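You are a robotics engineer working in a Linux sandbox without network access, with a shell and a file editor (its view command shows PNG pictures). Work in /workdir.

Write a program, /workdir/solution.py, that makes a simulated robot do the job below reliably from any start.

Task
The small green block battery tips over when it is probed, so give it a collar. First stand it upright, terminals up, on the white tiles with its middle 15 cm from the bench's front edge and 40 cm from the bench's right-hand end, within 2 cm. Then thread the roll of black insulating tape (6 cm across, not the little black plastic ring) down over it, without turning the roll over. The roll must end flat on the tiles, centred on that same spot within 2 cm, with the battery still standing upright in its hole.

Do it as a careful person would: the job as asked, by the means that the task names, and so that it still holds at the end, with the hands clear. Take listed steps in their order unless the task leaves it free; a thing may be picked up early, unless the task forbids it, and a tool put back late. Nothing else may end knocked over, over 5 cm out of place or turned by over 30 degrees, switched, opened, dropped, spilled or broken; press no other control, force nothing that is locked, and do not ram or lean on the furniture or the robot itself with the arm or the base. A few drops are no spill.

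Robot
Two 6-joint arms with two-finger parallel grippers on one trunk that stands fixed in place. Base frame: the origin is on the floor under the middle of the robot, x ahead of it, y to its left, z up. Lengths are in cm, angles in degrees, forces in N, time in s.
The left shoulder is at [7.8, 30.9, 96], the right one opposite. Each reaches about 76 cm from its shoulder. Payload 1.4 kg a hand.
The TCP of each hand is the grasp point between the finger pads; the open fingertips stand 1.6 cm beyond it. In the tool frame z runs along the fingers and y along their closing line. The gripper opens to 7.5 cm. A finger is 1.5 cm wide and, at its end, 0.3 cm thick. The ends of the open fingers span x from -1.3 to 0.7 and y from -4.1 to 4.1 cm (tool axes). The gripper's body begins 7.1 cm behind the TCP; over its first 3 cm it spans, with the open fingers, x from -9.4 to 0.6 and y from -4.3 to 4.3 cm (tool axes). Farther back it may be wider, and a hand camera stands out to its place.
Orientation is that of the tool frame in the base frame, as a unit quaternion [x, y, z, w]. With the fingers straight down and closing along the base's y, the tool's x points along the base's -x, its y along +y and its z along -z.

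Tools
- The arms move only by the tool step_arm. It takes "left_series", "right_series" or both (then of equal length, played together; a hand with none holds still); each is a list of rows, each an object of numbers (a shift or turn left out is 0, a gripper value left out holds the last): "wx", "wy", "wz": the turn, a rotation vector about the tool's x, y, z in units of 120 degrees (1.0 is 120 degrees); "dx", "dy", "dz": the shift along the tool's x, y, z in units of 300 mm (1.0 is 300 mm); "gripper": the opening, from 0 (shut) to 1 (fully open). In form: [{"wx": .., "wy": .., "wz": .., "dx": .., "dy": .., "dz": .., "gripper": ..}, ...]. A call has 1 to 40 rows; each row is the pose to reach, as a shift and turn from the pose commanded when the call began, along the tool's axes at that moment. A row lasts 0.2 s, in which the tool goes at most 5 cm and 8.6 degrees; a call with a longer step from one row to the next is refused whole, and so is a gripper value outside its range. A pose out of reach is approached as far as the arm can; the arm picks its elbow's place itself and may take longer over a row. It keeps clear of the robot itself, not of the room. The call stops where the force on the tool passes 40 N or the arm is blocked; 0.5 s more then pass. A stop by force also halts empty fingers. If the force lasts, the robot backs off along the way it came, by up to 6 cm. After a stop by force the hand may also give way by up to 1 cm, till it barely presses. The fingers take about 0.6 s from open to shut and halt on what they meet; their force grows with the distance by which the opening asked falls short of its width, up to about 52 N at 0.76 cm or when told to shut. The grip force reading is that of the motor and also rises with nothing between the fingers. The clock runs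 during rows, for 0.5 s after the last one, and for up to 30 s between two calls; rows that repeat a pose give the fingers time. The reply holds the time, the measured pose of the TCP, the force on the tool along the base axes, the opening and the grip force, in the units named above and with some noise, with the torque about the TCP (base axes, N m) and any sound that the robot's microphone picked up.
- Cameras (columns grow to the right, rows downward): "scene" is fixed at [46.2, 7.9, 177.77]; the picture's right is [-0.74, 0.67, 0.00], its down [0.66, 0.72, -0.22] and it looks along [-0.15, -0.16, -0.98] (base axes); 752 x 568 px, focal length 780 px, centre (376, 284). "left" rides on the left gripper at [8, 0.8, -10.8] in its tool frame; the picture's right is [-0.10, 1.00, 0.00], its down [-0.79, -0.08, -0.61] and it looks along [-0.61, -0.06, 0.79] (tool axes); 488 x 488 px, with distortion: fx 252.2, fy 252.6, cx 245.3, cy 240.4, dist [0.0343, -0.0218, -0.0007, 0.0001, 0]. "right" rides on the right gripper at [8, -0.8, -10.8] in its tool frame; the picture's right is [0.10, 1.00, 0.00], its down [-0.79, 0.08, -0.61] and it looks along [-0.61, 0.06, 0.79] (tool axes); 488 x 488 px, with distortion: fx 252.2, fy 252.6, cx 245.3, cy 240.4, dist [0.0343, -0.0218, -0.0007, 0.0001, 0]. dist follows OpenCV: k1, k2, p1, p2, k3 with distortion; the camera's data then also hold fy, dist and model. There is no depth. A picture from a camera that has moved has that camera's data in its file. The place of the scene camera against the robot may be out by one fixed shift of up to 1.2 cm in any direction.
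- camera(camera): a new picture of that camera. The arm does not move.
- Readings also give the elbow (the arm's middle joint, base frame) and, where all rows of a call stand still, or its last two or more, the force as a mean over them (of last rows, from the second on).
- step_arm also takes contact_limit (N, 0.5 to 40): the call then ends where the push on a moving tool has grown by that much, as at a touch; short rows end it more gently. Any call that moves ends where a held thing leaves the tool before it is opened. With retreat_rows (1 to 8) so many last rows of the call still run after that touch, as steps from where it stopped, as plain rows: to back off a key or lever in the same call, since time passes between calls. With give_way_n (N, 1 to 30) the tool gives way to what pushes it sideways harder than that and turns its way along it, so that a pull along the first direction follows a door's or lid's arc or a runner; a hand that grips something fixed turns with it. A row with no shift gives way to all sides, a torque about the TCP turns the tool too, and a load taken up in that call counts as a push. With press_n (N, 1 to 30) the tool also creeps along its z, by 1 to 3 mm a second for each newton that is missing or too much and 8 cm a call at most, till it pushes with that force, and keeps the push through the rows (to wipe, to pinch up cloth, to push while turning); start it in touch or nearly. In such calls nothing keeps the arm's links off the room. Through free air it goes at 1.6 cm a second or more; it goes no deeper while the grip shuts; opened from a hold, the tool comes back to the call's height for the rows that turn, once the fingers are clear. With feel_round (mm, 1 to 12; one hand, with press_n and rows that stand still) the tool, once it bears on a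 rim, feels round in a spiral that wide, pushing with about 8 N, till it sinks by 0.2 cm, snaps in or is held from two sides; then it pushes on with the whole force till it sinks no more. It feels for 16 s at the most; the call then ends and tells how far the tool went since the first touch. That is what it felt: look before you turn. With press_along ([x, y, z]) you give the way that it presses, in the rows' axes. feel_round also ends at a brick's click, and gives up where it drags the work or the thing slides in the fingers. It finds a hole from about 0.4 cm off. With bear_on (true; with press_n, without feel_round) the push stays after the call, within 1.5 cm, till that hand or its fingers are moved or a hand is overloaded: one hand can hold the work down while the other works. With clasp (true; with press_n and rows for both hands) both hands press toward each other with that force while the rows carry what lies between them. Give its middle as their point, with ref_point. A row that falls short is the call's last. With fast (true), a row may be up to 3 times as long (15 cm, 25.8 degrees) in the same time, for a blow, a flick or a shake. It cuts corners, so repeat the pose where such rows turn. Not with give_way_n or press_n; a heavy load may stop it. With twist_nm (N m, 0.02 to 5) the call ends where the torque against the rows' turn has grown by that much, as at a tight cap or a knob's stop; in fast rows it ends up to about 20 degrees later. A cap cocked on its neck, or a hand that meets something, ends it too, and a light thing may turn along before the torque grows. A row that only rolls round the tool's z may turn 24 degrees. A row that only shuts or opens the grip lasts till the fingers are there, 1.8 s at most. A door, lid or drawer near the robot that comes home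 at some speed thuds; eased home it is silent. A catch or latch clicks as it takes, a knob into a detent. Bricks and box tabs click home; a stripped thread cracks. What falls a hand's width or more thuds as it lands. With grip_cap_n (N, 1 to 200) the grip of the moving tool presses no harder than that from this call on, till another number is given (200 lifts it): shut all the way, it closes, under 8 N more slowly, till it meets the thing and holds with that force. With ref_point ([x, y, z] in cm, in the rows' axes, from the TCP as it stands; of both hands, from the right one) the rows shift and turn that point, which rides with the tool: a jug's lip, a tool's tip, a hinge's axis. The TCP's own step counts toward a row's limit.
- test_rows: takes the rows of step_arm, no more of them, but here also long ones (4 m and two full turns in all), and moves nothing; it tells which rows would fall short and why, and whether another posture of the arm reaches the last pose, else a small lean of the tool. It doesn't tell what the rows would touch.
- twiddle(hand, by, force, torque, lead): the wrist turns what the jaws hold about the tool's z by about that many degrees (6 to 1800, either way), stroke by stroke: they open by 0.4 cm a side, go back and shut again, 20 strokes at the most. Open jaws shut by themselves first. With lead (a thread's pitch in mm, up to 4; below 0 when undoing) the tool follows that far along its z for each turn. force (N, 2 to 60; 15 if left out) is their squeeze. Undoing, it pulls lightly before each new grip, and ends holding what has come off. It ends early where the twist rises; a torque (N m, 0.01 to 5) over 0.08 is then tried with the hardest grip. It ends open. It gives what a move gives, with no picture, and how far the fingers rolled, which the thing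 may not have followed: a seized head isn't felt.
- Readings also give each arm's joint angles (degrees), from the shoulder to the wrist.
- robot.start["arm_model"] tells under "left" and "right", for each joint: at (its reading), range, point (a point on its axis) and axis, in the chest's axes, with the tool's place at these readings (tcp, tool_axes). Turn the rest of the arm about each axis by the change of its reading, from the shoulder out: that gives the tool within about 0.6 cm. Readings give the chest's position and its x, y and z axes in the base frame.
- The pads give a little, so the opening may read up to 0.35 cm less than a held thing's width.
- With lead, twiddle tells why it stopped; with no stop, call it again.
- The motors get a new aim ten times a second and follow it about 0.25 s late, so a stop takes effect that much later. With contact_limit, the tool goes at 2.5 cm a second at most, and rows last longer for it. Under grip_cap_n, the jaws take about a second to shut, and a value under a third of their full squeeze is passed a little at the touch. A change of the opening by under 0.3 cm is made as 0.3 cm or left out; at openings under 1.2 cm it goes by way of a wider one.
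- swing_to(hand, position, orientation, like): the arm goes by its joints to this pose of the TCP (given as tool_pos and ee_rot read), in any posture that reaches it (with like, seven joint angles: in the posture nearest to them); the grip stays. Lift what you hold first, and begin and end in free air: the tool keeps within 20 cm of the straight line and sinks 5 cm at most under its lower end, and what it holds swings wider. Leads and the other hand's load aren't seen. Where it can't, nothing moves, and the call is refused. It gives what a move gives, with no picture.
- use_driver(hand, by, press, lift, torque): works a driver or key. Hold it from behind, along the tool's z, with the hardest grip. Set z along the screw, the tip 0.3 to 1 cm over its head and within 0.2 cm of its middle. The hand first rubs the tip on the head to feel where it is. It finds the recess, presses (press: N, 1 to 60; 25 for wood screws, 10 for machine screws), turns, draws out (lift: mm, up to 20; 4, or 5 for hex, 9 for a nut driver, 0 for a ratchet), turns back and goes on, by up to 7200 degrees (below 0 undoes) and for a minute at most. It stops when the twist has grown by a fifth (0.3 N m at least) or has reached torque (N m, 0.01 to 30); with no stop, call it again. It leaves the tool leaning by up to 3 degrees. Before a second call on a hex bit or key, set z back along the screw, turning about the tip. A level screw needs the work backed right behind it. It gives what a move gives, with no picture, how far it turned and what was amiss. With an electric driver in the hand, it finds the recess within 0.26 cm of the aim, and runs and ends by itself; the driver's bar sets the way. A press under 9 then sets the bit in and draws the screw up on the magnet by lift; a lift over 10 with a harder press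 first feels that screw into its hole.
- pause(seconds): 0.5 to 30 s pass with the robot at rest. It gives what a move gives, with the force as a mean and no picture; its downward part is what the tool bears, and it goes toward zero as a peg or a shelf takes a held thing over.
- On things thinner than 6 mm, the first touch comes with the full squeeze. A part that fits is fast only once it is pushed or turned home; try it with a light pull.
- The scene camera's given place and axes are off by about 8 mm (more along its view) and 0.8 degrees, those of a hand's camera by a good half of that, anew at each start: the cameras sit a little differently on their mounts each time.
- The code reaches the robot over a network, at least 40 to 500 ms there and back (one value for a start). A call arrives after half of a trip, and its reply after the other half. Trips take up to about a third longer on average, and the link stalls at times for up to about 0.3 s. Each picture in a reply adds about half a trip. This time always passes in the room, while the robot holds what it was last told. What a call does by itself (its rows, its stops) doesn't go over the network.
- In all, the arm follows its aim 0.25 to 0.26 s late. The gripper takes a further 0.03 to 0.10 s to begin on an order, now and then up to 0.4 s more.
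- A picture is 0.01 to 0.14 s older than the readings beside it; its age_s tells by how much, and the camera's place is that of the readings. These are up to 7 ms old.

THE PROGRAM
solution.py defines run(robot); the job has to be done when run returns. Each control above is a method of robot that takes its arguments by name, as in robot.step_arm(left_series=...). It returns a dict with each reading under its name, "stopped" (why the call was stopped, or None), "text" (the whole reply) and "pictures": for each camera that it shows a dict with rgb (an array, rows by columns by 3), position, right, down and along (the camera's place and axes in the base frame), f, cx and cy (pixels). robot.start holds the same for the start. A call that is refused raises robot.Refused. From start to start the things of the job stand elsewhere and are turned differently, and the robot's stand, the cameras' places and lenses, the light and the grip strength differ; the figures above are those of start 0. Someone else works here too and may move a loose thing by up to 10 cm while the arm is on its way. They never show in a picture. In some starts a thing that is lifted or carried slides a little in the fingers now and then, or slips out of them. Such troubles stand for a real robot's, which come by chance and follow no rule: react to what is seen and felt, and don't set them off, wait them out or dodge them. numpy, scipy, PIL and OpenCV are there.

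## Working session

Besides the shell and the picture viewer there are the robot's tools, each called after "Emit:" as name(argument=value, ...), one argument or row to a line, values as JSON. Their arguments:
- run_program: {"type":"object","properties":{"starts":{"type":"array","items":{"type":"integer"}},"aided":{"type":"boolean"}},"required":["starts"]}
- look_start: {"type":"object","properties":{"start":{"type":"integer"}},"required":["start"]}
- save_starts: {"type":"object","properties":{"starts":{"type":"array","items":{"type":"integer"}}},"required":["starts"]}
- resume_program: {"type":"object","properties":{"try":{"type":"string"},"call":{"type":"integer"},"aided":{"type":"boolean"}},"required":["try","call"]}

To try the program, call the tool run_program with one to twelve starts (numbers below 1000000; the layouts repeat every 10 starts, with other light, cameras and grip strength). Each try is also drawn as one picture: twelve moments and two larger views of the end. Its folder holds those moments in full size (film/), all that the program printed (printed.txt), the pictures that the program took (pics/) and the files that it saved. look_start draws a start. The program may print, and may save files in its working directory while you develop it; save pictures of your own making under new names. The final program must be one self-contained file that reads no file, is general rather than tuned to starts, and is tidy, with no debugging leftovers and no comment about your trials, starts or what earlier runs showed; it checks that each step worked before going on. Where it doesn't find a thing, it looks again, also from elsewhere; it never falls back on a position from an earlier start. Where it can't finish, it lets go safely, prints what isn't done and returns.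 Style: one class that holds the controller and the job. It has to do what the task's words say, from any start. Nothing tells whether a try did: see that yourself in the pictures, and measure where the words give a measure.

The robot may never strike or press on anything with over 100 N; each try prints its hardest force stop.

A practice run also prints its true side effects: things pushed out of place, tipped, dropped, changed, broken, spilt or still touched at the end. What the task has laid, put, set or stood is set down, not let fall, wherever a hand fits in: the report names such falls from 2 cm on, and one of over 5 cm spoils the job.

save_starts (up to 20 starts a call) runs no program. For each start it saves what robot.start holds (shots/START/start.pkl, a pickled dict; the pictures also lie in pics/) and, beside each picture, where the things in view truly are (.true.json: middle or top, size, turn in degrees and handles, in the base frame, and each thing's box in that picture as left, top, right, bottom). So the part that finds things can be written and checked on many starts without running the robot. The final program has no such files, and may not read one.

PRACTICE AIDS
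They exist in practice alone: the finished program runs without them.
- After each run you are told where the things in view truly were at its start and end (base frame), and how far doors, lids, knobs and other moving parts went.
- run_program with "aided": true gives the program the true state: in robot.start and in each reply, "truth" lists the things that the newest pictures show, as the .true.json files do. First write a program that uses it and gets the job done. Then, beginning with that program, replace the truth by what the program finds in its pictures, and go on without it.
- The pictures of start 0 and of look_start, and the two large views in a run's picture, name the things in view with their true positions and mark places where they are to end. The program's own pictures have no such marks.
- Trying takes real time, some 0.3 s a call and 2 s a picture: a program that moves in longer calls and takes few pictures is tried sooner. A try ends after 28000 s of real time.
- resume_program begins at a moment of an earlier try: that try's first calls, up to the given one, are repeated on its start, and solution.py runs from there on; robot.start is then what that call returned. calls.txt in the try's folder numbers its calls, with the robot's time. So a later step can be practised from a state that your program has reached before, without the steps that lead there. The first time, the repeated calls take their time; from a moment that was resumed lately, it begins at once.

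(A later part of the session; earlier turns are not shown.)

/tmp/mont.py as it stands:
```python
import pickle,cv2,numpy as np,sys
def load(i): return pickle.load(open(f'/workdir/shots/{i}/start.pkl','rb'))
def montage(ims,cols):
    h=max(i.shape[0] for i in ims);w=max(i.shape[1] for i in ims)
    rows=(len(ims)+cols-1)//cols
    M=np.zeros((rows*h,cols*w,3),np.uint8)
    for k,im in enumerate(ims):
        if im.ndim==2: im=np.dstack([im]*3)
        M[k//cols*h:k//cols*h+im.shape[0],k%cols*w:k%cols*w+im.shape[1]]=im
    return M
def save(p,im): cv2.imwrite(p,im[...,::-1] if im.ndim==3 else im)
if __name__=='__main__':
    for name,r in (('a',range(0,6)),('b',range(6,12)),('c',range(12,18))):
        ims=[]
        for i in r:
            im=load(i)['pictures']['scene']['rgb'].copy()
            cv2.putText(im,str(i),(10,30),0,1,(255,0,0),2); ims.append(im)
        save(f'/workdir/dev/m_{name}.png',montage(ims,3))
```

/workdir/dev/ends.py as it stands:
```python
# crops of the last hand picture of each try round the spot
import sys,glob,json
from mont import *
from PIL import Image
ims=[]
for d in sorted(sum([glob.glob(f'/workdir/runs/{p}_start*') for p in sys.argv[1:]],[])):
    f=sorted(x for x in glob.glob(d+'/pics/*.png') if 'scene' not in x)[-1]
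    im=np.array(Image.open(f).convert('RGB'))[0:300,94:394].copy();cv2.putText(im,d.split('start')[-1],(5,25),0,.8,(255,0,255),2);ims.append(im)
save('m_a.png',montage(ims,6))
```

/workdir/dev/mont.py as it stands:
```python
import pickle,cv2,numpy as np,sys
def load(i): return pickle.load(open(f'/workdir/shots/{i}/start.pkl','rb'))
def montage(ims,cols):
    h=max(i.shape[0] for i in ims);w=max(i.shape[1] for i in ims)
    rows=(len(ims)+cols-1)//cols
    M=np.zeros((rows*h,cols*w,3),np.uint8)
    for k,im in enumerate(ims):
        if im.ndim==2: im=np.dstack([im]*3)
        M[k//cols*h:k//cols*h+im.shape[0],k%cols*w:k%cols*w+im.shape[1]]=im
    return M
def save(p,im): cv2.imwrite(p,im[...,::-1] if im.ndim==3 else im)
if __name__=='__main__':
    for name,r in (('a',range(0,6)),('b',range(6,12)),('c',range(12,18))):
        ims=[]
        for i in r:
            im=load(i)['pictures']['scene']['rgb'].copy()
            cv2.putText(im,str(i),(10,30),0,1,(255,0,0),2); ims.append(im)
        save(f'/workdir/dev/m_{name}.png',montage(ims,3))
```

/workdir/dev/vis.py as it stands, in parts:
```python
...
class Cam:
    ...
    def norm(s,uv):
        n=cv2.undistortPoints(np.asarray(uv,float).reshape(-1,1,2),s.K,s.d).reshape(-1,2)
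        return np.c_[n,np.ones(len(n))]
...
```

Emit:
run_program(
  starts=[1430,1431,1432,1433,1434,1435,1436,1437,1438,1439],
  aided=false,
)

```text
start 1430: the program ran to its end; ended at 193 s after 87 calls; force stops 0; side effects: none; picture: runs/036_start1430/film.png
truly, at the start (base frame, cm): green block battery middle [45.4, 1.9, 82.0], turned 59.0 degrees; tiled bench top [83.8, 35.5, 79.6], turned -90.0 degrees; insulating tape middle [43.2, -19.6, 80.5], turned -95.0 degrees; black plastic ring middle [56.6, 7.4, 80.0], turned -90.0 degrees; black test lead middle [68.8, -20.8, 79.9]
truly, at the end (base frame, cm): green block battery middle [54.8, 0.9, 82.0], turned 60.0 degrees; tiled bench top [83.8, 35.5, 79.6], turned -90.0 degrees; insulating tape middle [54.9, 0.9, 80.5], turned -94.0 degrees
truly, parts that move: multimeter range dial turns from -120 (shut) to 80 (open) degrees: 0 at the start, 0 to 0 on the way, 0 at the end; multimeter zero knob turns from -90 (shut) to 90 (open) degrees: -60 at the start, -60 to -60 on the way, -60 at the end; desoldering pump plunger slides from 0 (shut) to 85 (open) mm: -0 at the start, -0 to -0 on the way, -0 at the end
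Setback: the roll of tape is no longer as it was.
Done: the battery stands on its spot, with the roll flat around it.

start 1431: the program ran to its end; ended at 158 s after 76 calls; force stops 0; side effects: none; picture: runs/036_start1431/film.png
truly, at the start (base frame, cm): green block battery middle [43.3, 22.8, 82.0], turned -79.0 degrees; tiled bench top [78.8, 30.5, 79.6], turned -90.0 degrees; insulating tape middle [56.6, 4.9, 80.5], turned 99.0 degrees; black plastic ring middle [51.6, 29.6, 80.0], turned -90.0 degrees; black test probe middle [63.3, 5.1, 80.2], turned 91.0 degrees
truly, at the end (base frame, cm): green block battery middle [49.5, -3.9, 82.0], turned -120.0 degrees; tiled bench top [78.8, 30.5, 79.6], turned -90.0 degrees; insulating tape middle [49.6, -3.9, 80.5], turned 99.0 degrees; black plastic ring middle [51.6, 29.6, 80.0], turned -90.0 degrees; black test lead middle [63.8, -25.8, 79.9]; blue test lead middle [66.5, -26.3, 79.9]
truly, parts that move: multimeter range dial turns from -120 (shut) to 80 (open) degrees: 0 at the start, 0 to 0 on the way, 0 at the end; multimeter zero knob turns from -90 (shut) to 90 (open) degrees: -60 at the start, -60 to -60 on the way, -60 at the end
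Done: the battery stands on its spot, with the roll flat around it.

start 1432: the program ran to its end; ended at 171 s after 88 calls; force stops 0; side effects: none; picture: runs/036_start1432/film.png
truly, at the start (base frame, cm): green block battery middle [40.5, 6.6, 82.0], turned -177.0 degrees; insulating tape middle [34.3, -8.2, 80.5], turned -59.0 degrees; black plastic ring middle [40.4, 12.0, 80.0], turned -90.0 degrees; black test probe middle [58.3, 0.1, 80.2], turned 91.0 degrees; red test probe middle [61.9, -1.4, 80.2], turned 87.0 degrees; black test lead middle [58.8, -30.8, 79.9]; blue test lead middle [61.5, -31.3, 79.9]
truly, at the end (base frame, cm): green block battery middle [44.9, -9.1, 82.0], turned 179.0 degrees; tiled bench top [73.8, 25.5, 79.6], turned -90.0 degrees; insulating tape middle [44.9, -9.0, 80.5], turned -58.0 degrees; black plastic ring middle [40.4, 12.0, 80.0], turned -90.0 degrees; black test lead middle [58.8, -30.8, 79.9]; blue test lead middle [61.5, -31.3, 79.9]; soldering iron cord middle [62.3, 45.3, 80.5]; blue rag middle [67.9, 43.0, 81.0], its own corners [[71.0, 49.2, 79.7], [79.5, 37.4, 81.7], [69.2, 40.5, 83.4], [57.6, 53.6, 80.0]], 27% lying open
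truly, parts that move: multimeter range dial turns from -120 (shut) to 80 (open) degrees: 0 at the start, 0 to 0 on the way, 0 at the end; multimeter zero knob turns from -90 (shut) to 90 (open) degrees: -60 at the start, -60 to -60 on the way, -60 at the end
Setback: the battery slid in the fingers as it was lifted.
Done: the battery stands on its spot, with the roll flat around it.

start 1433: the program ran to its end; ended at 178 s after 96 calls; force stops 0; side effects: none; picture: runs/036_start1433/film.png
truly, at the start (base frame, cm): green block battery middle [42.6, 25.2, 82.0], turned -49.0 degrees; insulating tape middle [53.0, -13.5, 80.5], turned 96.0 degrees; black plastic ring middle [49.8, 22.0, 80.0], turned -90.0 degrees
truly, at the end (base frame, cm): green block battery middle [54.6, 0.8, 82.0], turned -44.0 degrees; tiled bench top [83.8, 35.5, 79.6], turned -90.0 degrees; insulating tape middle [54.5, 0.8, 80.5], turned 98.0 degrees; black plastic ring middle [49.8, 22.0, 80.0], turned -90.0 degrees
truly, parts that move: multimeter range dial turns from -120 (shut) to 80 (open) degrees: 0 at the start, 0 to 0 on the way, 0 at the end; multimeter zero knob turns from -90 (shut) to 90 (open) degrees: -60 at the start, -60 to -60 on the way, -60 at the end; desoldering pump plunger slides from 0 (shut) to 85 (open) mm: -0 at the start, -0 to -0 on the way, -0 at the end
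Setback: the roll of tape slid in the fingers as it was lifted.
Done: the battery stands on its spot, with the roll flat around it.

start 1434: the program ran to its end; ended at 177 s after 91 calls; force stops 0; side effects: none; picture: runs/036_start1434/film.png
truly, at the start (base frame, cm): green block battery middle [51.9, 15.5, 82.0], turned -53.0 degrees; tiled bench top [83.8, 25.5, 79.6], turned -90.0 degrees; insulating tape middle [46.6, -4.1, 80.5], turned -75.0 degrees; black plastic ring middle [56.6, 22.6, 80.0], turned -90.0 degrees
truly, at the end (base frame, cm): green block battery middle [54.9, -9.2, 82.0], turned -60.0 degrees; tiled bench top [83.8, 25.5, 79.6], turned -90.0 degrees; insulating tape middle [54.9, -9.3, 80.5], turned -71.0 degrees; black plastic ring middle [56.6, 22.6, 80.0], turned -90.0 degrees
truly, parts that move: multimeter range dial turns from -120 (shut) to 80 (open) degrees: 0 at the start, 0 to 0 on the way, 0 at the end
Setback: the roll of tape is no longer as it was.
Done: the battery stands on its spot, with the roll flat around it.

start 1435: the program ran to its end; ended at 145 s after 72 calls; force stops 0; side effects: none; picture: runs/036_start1435/film.png
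truly, at the start (base frame, cm): green block battery middle [51.4, 10.5, 82.0], turned -84.0 degrees; tiled bench top [78.8, 25.5, 79.6], turned -90.0 degrees; insulating tape middle [45.2, 6.8, 80.5], turned 72.0 degrees; black plastic ring middle [51.6, 30.3, 80.0], turned -90.0 degrees; black test probe middle [63.3, 0.1, 80.2], turned 91.0 degrees
truly, at the end (base frame, cm): green block battery middle [49.9, -9.2, 82.0], turned -135.0 degrees; tiled bench top [78.8, 25.5, 79.6], turned -90.0 degrees; insulating tape middle [50.0, -9.3, 80.5], turned 73.0 degrees; black plastic ring middle [51.6, 30.3, 80.0], turned -90.0 degrees; black test lead middle [63.8, -30.8, 79.9]; blue test lead middle [66.5, -31.3, 79.9]
truly, parts that move: multimeter range dial turns from -120 (shut) to 80 (open) degrees: 0 at the start, 0 to 0 on the way, 0 at the end; multimeter zero knob turns from -90 (shut) to 90 (open) degrees: -60 at the start, -60 to -60 on the way, -60 at the end
Done: the battery stands on its spot, with the roll flat around it.

start 1436: the program ran to its end; ended at 145 s after 71 calls; force stops 0; side effects: none; picture: runs/036_start1436/film.png
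truly, at the start (base frame, cm): green block battery middle [45.4, 27.3, 82.0], turned -85.0 degrees; tiled bench top [78.8, 30.5, 79.6], turned -90.0 degrees; insulating tape middle [41.7, 9.0, 80.5], turned 104.0 degrees; black plastic ring middle [51.6, 31.7, 80.0], turned -90.0 degrees; black test probe middle [63.3, 5.1, 80.2], turned 91.0 degrees
truly, at the end (base frame, cm): green block battery middle [49.6, -4.2, 82.0], turned -105.0 degrees; tiled bench top [78.8, 30.5, 79.6], turned -90.0 degrees; insulating tape middle [49.6, -4.3, 80.5], turned 105.0 degrees; black plastic ring middle [51.6, 31.7, 80.0], turned -90.0 degrees; black test lead middle [63.8, -25.8, 79.9]; blue test lead middle [66.5, -26.3, 79.9]
truly, parts that move: multimeter range dial turns from -120 (shut) to 80 (open) degrees: 0 at the start, 0 to 0 on the way, 0 at the end; multimeter zero knob turns from -90 (shut) to 90 (open) degrees: -60 at the start, -60 to -60 on the way, -60 at the end
Done: the battery stands on its spot, with the roll flat around it.

start 1437: the program ran to its end; ended at 173 s after 80 calls; force stops 0; side effects: none; picture: runs/036_start1437/film.png
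truly, at the start (base frame, cm): green block battery middle [56.0, 4.5, 82.0], turned 17.0 degrees; tiled bench top [78.8, 35.5, 79.6], turned -90.0 degrees; insulating tape middle [54.6, -11.6, 80.5], turned 153.0 degrees; black plastic ring middle [51.6, 16.0, 80.0], turned -90.0 degrees; black test lead middle [63.8, -20.8, 79.9]; black test probe middle [63.3, 10.1, 80.2], turned 91.0 degrees; blue test lead middle [66.5, -21.3, 79.9]; red test probe middle [66.9, 8.6, 80.2], turned 87.0 degrees
truly, at the end (base frame, cm): green block battery middle [49.9, 0.9, 82.0], turned 45.0 degrees; insulating tape middle [49.9, 1.0, 80.5], turned 153.0 degrees; black plastic ring middle [51.6, 16.0, 80.0], turned -90.0 degrees; black test lead middle [63.8, -20.8, 79.9]
truly, parts that move: multimeter range dial turns from -120 (shut) to 80 (open) degrees: 0 at the start, 0 to 0 on the way, 0 at the end; multimeter zero knob turns from -90 (shut) to 90 (open) degrees: -60 at the start, -60 to -60 on the way, -60 at the end; desoldering pump plunger slides from 0 (shut) to 85 (open) mm: -0 at the start, -0 to -0 on the way, -0 at the end; red long-nose pliers handle turns from 0 (shut) to 18 (open) degrees: 18 at the start, 18 to 18 on the way, 18 at the end
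Done: the battery stands on its spot, with the roll flat around it.

start 1438: the program ran to its end; ended at 129 s after 73 calls; force stops 0; side effects: none; picture: runs/036_start1438/film.png
truly, at the start (base frame, cm): green block battery middle [32.9, 2.8, 82.0], turned -7.0 degrees; insulating tape middle [39.6, -11.1, 80.5], turned 120.0 degrees; black plastic ring middle [51.4, 17.0, 80.0], turned -90.0 degrees; black test probe middle [58.3, 5.1, 80.2], turned 91.0 degrees; black test lead middle [58.8, -25.8, 79.9]; blue test lead middle [61.5, -26.3, 79.9]; red test probe middle [61.9, 3.6, 80.2], turned 87.0 degrees
truly, at the end (base frame, cm): green block battery middle [44.5, -3.9, 82.0], turned -15.0 degrees; tiled bench top [73.8, 30.5, 79.6], turned -90.0 degrees; insulating tape middle [44.5, -3.9, 80.5], turned 120.0 degrees; black plastic ring middle [51.4, 17.0, 80.0], turned -90.0 degrees; black test lead middle [58.8, -25.8, 79.9]; blue test lead middle [61.5, -26.3, 79.9]; soldering iron cord middle [62.3, 50.3, 80.5]
truly, parts that move: multimeter range dial turns from -120 (shut) to 80 (open) degrees: 0 at the start, 0 to 0 on the way, 0 at the end; multimeter zero knob turns from -90 (shut) to 90 (open) degrees: -60 at the start, -60 to -60 on the way, -60 at the end
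Done: the battery stands on its spot, with the roll flat around it.

start 1439: the program ran to its end; ended at 157 s after 79 calls; force stops 0; side effects: none; picture: runs/036_start1439/film.png
truly, at the start (base frame, cm): green block battery middle [45.2, 32.5, 82.0], turned 127.0 degrees; tiled bench top [78.8, 35.5, 79.6], turned -90.0 degrees; insulating tape middle [44.2, 9.0, 80.5], turned 102.0 degrees; black plastic ring middle [51.6, 36.5, 80.0], turned -90.0 degrees; black test probe middle [63.3, 10.1, 80.2], turned 91.0 degrees
truly, at the end (base frame, cm): green block battery middle [49.6, 0.9, 82.0], turned 135.0 degrees; tiled bench top [78.8, 35.5, 79.6], turned -90.0 degrees; insulating tape middle [49.7, 0.8, 80.5], turned 102.0 degrees; black plastic ring middle [51.6, 36.5, 80.0], turned -90.0 degrees; black test lead middle [63.8, -20.8, 79.9]
truly, parts that move: multimeter range dial turns from -120 (shut) to 80 (open) degrees: 0 at the start, 0 to 0 on the way, 0 at the end; multimeter zero knob turns from -90 (shut) to 90 (open) degrees: -60 at the start, -60 to -60 on the way, -60 at the end
Done: the battery stands on its spot, with the roll flat around it.
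```

```bash
cd /workdir/dev; python ends.py 036; cat > m1322.py <<'E'
import glob
from mont import *
from PIL import Image
ims=[]
for f in sorted(glob.glob('/workdir/runs/035_start1322/pics/*_right.png'))[-16:]:
    im=np.array(Image.open(f).convert('RGB'))[60:360,94:394].copy();cv2.putText(im,f.split('/')[-1][:3],(5,25),0,.8,(255,0,255),2);ims.append(im)
save('m_b.png',montage(ims,6))
E
python m1322.py; cmp /workdir/solution.py /workdir/runs/035_start1320/solution.py && cmp /workdir/solution.py /workdir/runs/036_start1439/solution.py && echo same; grep -nE "open\(|truth|pickle|import " /workdir/solution.py
python - <<'E'
import numpy as np
G={0:(55.05,1),1:(50.05,-4),2:(45.05,-9),3:(55.05,1),4:(55.05,-9),5:(50.05,-9),6:(50.05,-4),7:(50.05,1),8:(45.05,-4),9:(50.05,1)}
R={1320:(54.6,1.0,54.6,1.1),1321:(49.9,-4.1,49.9,-4.2),1322:(44.8,-9.2,44.9,-9.2),1323:(54.8,.9,54.8,.9),1324:(54.7,-9.2,54.7,-9.3),1325:(49.7,-9.2,49.6,-9.1),1326:(49.5,-4.1,49.5,-4.1),1327:(50.1,.9,50.2,1),1328:(44.7,-3.9,44.8,-3.8),1329:(49.7,.9,49.8,.9),
1430:(54.8,.9,54.9,.9),1431:(49.5,-3.9,49.6,-3.9),1432:(44.9,-9.1,44.9,-9),1433:(54.6,.8,54.5,.8),1434:(54.9,-9.2,54.9,-9.3),1435:(49.9,-9.2,50,-9.3),1436:(49.6,-4.2,49.6,-4.3),1437:(49.9,.9,49.9,1),1438:(44.5,-3.9,44.5,-3.9),1439:(49.6,.9,49.7,.8)}
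print(max(np.linalg.norm(np.reshape(v,(2,2))-G[k%10],axis=1).max() for k,v in R.items()))
E
```

```text
same
8:import itertools
9:from types import SimpleNamespace
11:import cv2
12:import numpy as np
13:from scipy.spatial.transform import Rotation
0.5852349955359786
```

View /workdir/dev/m_a.png

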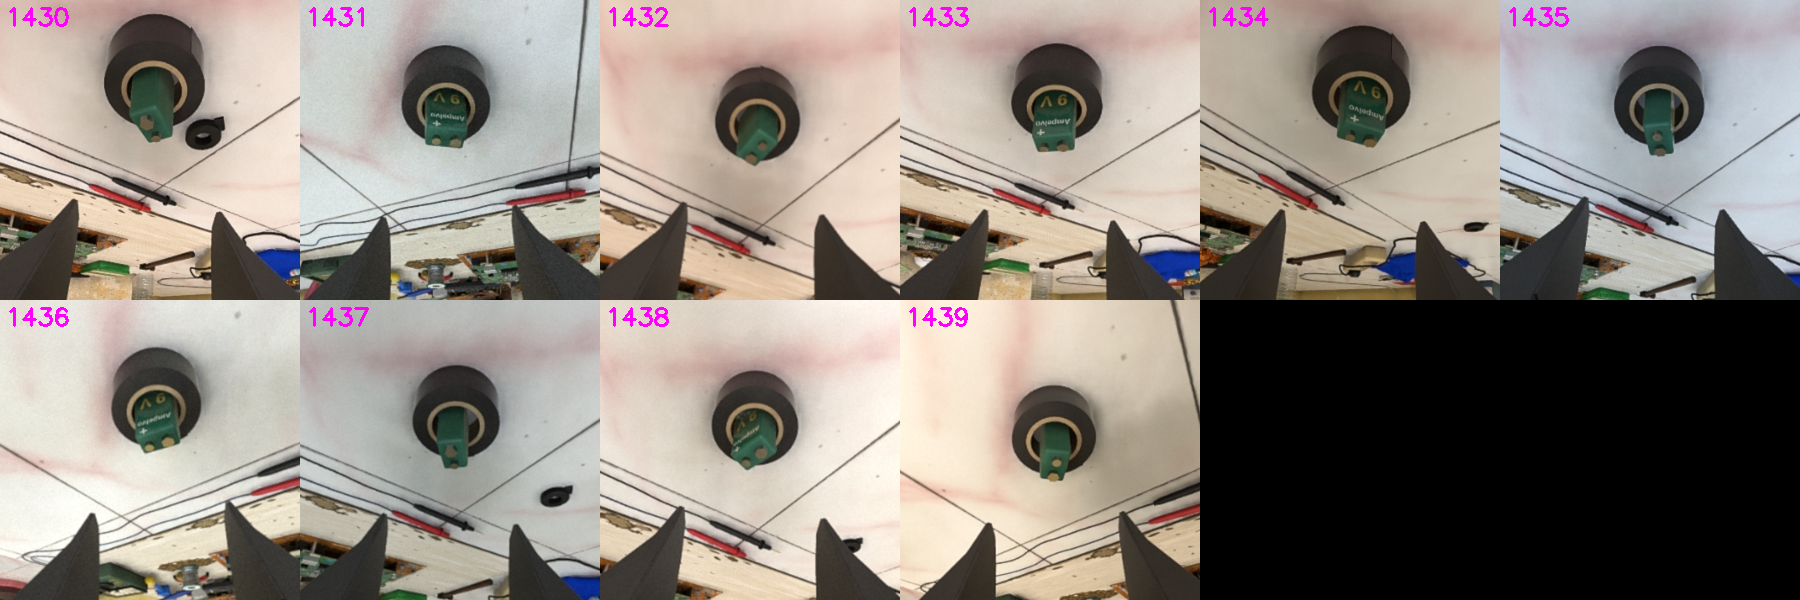

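View /workdir/dev/m_b.png

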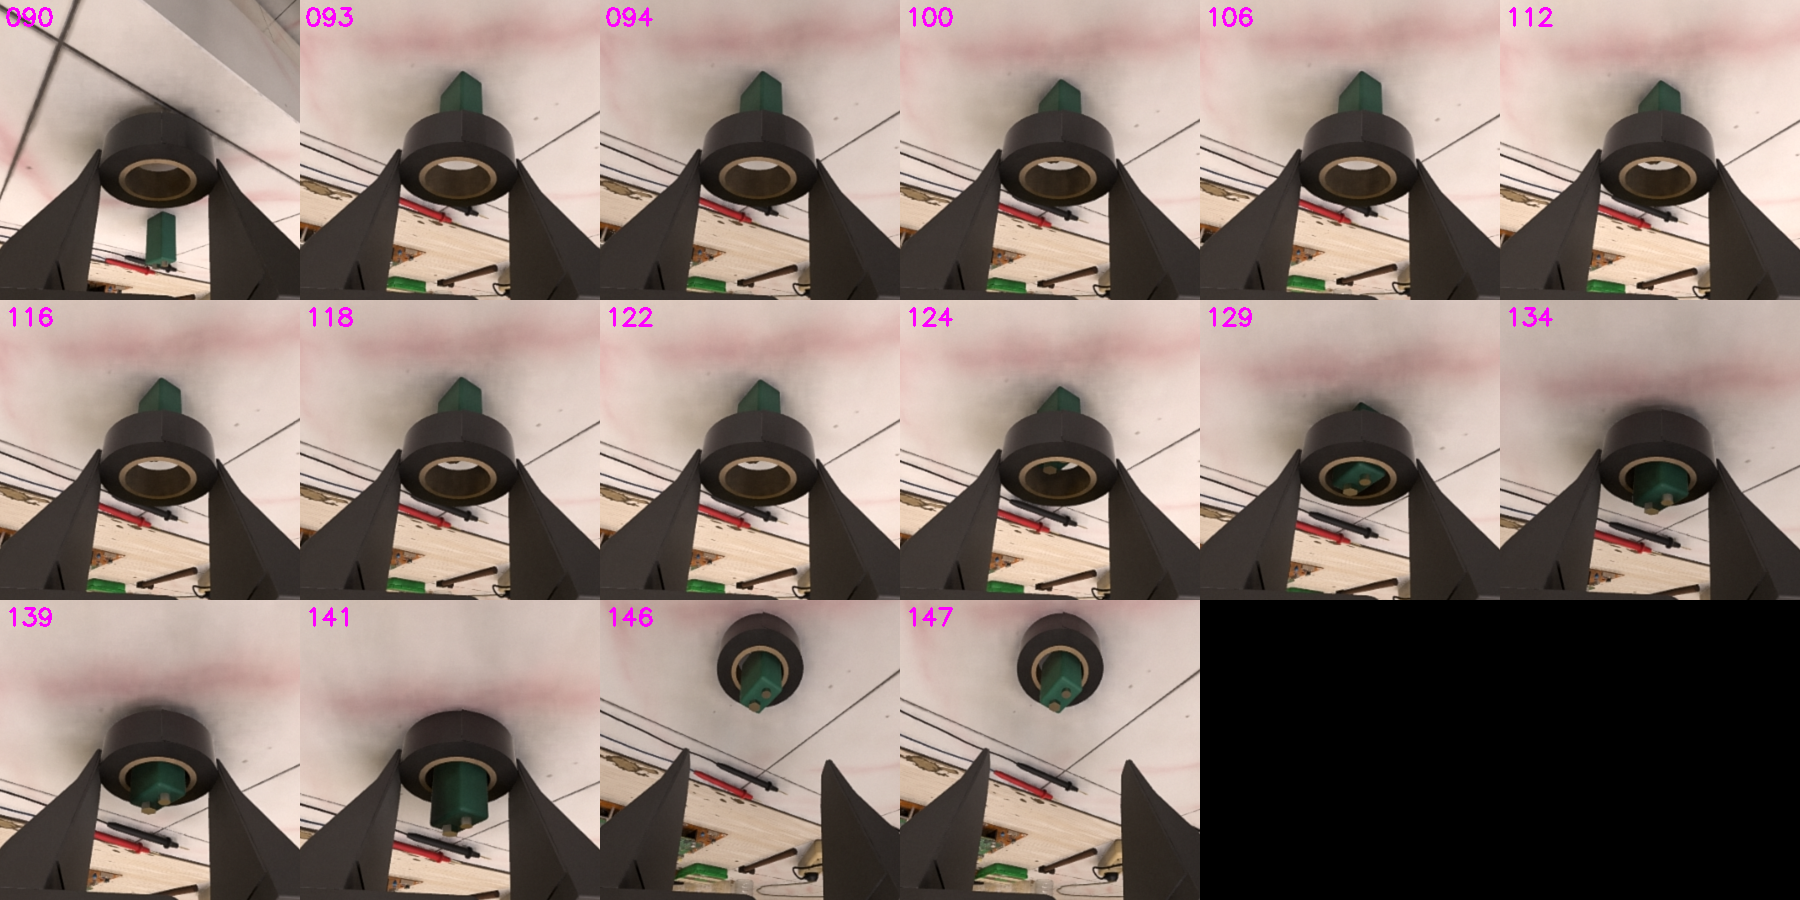

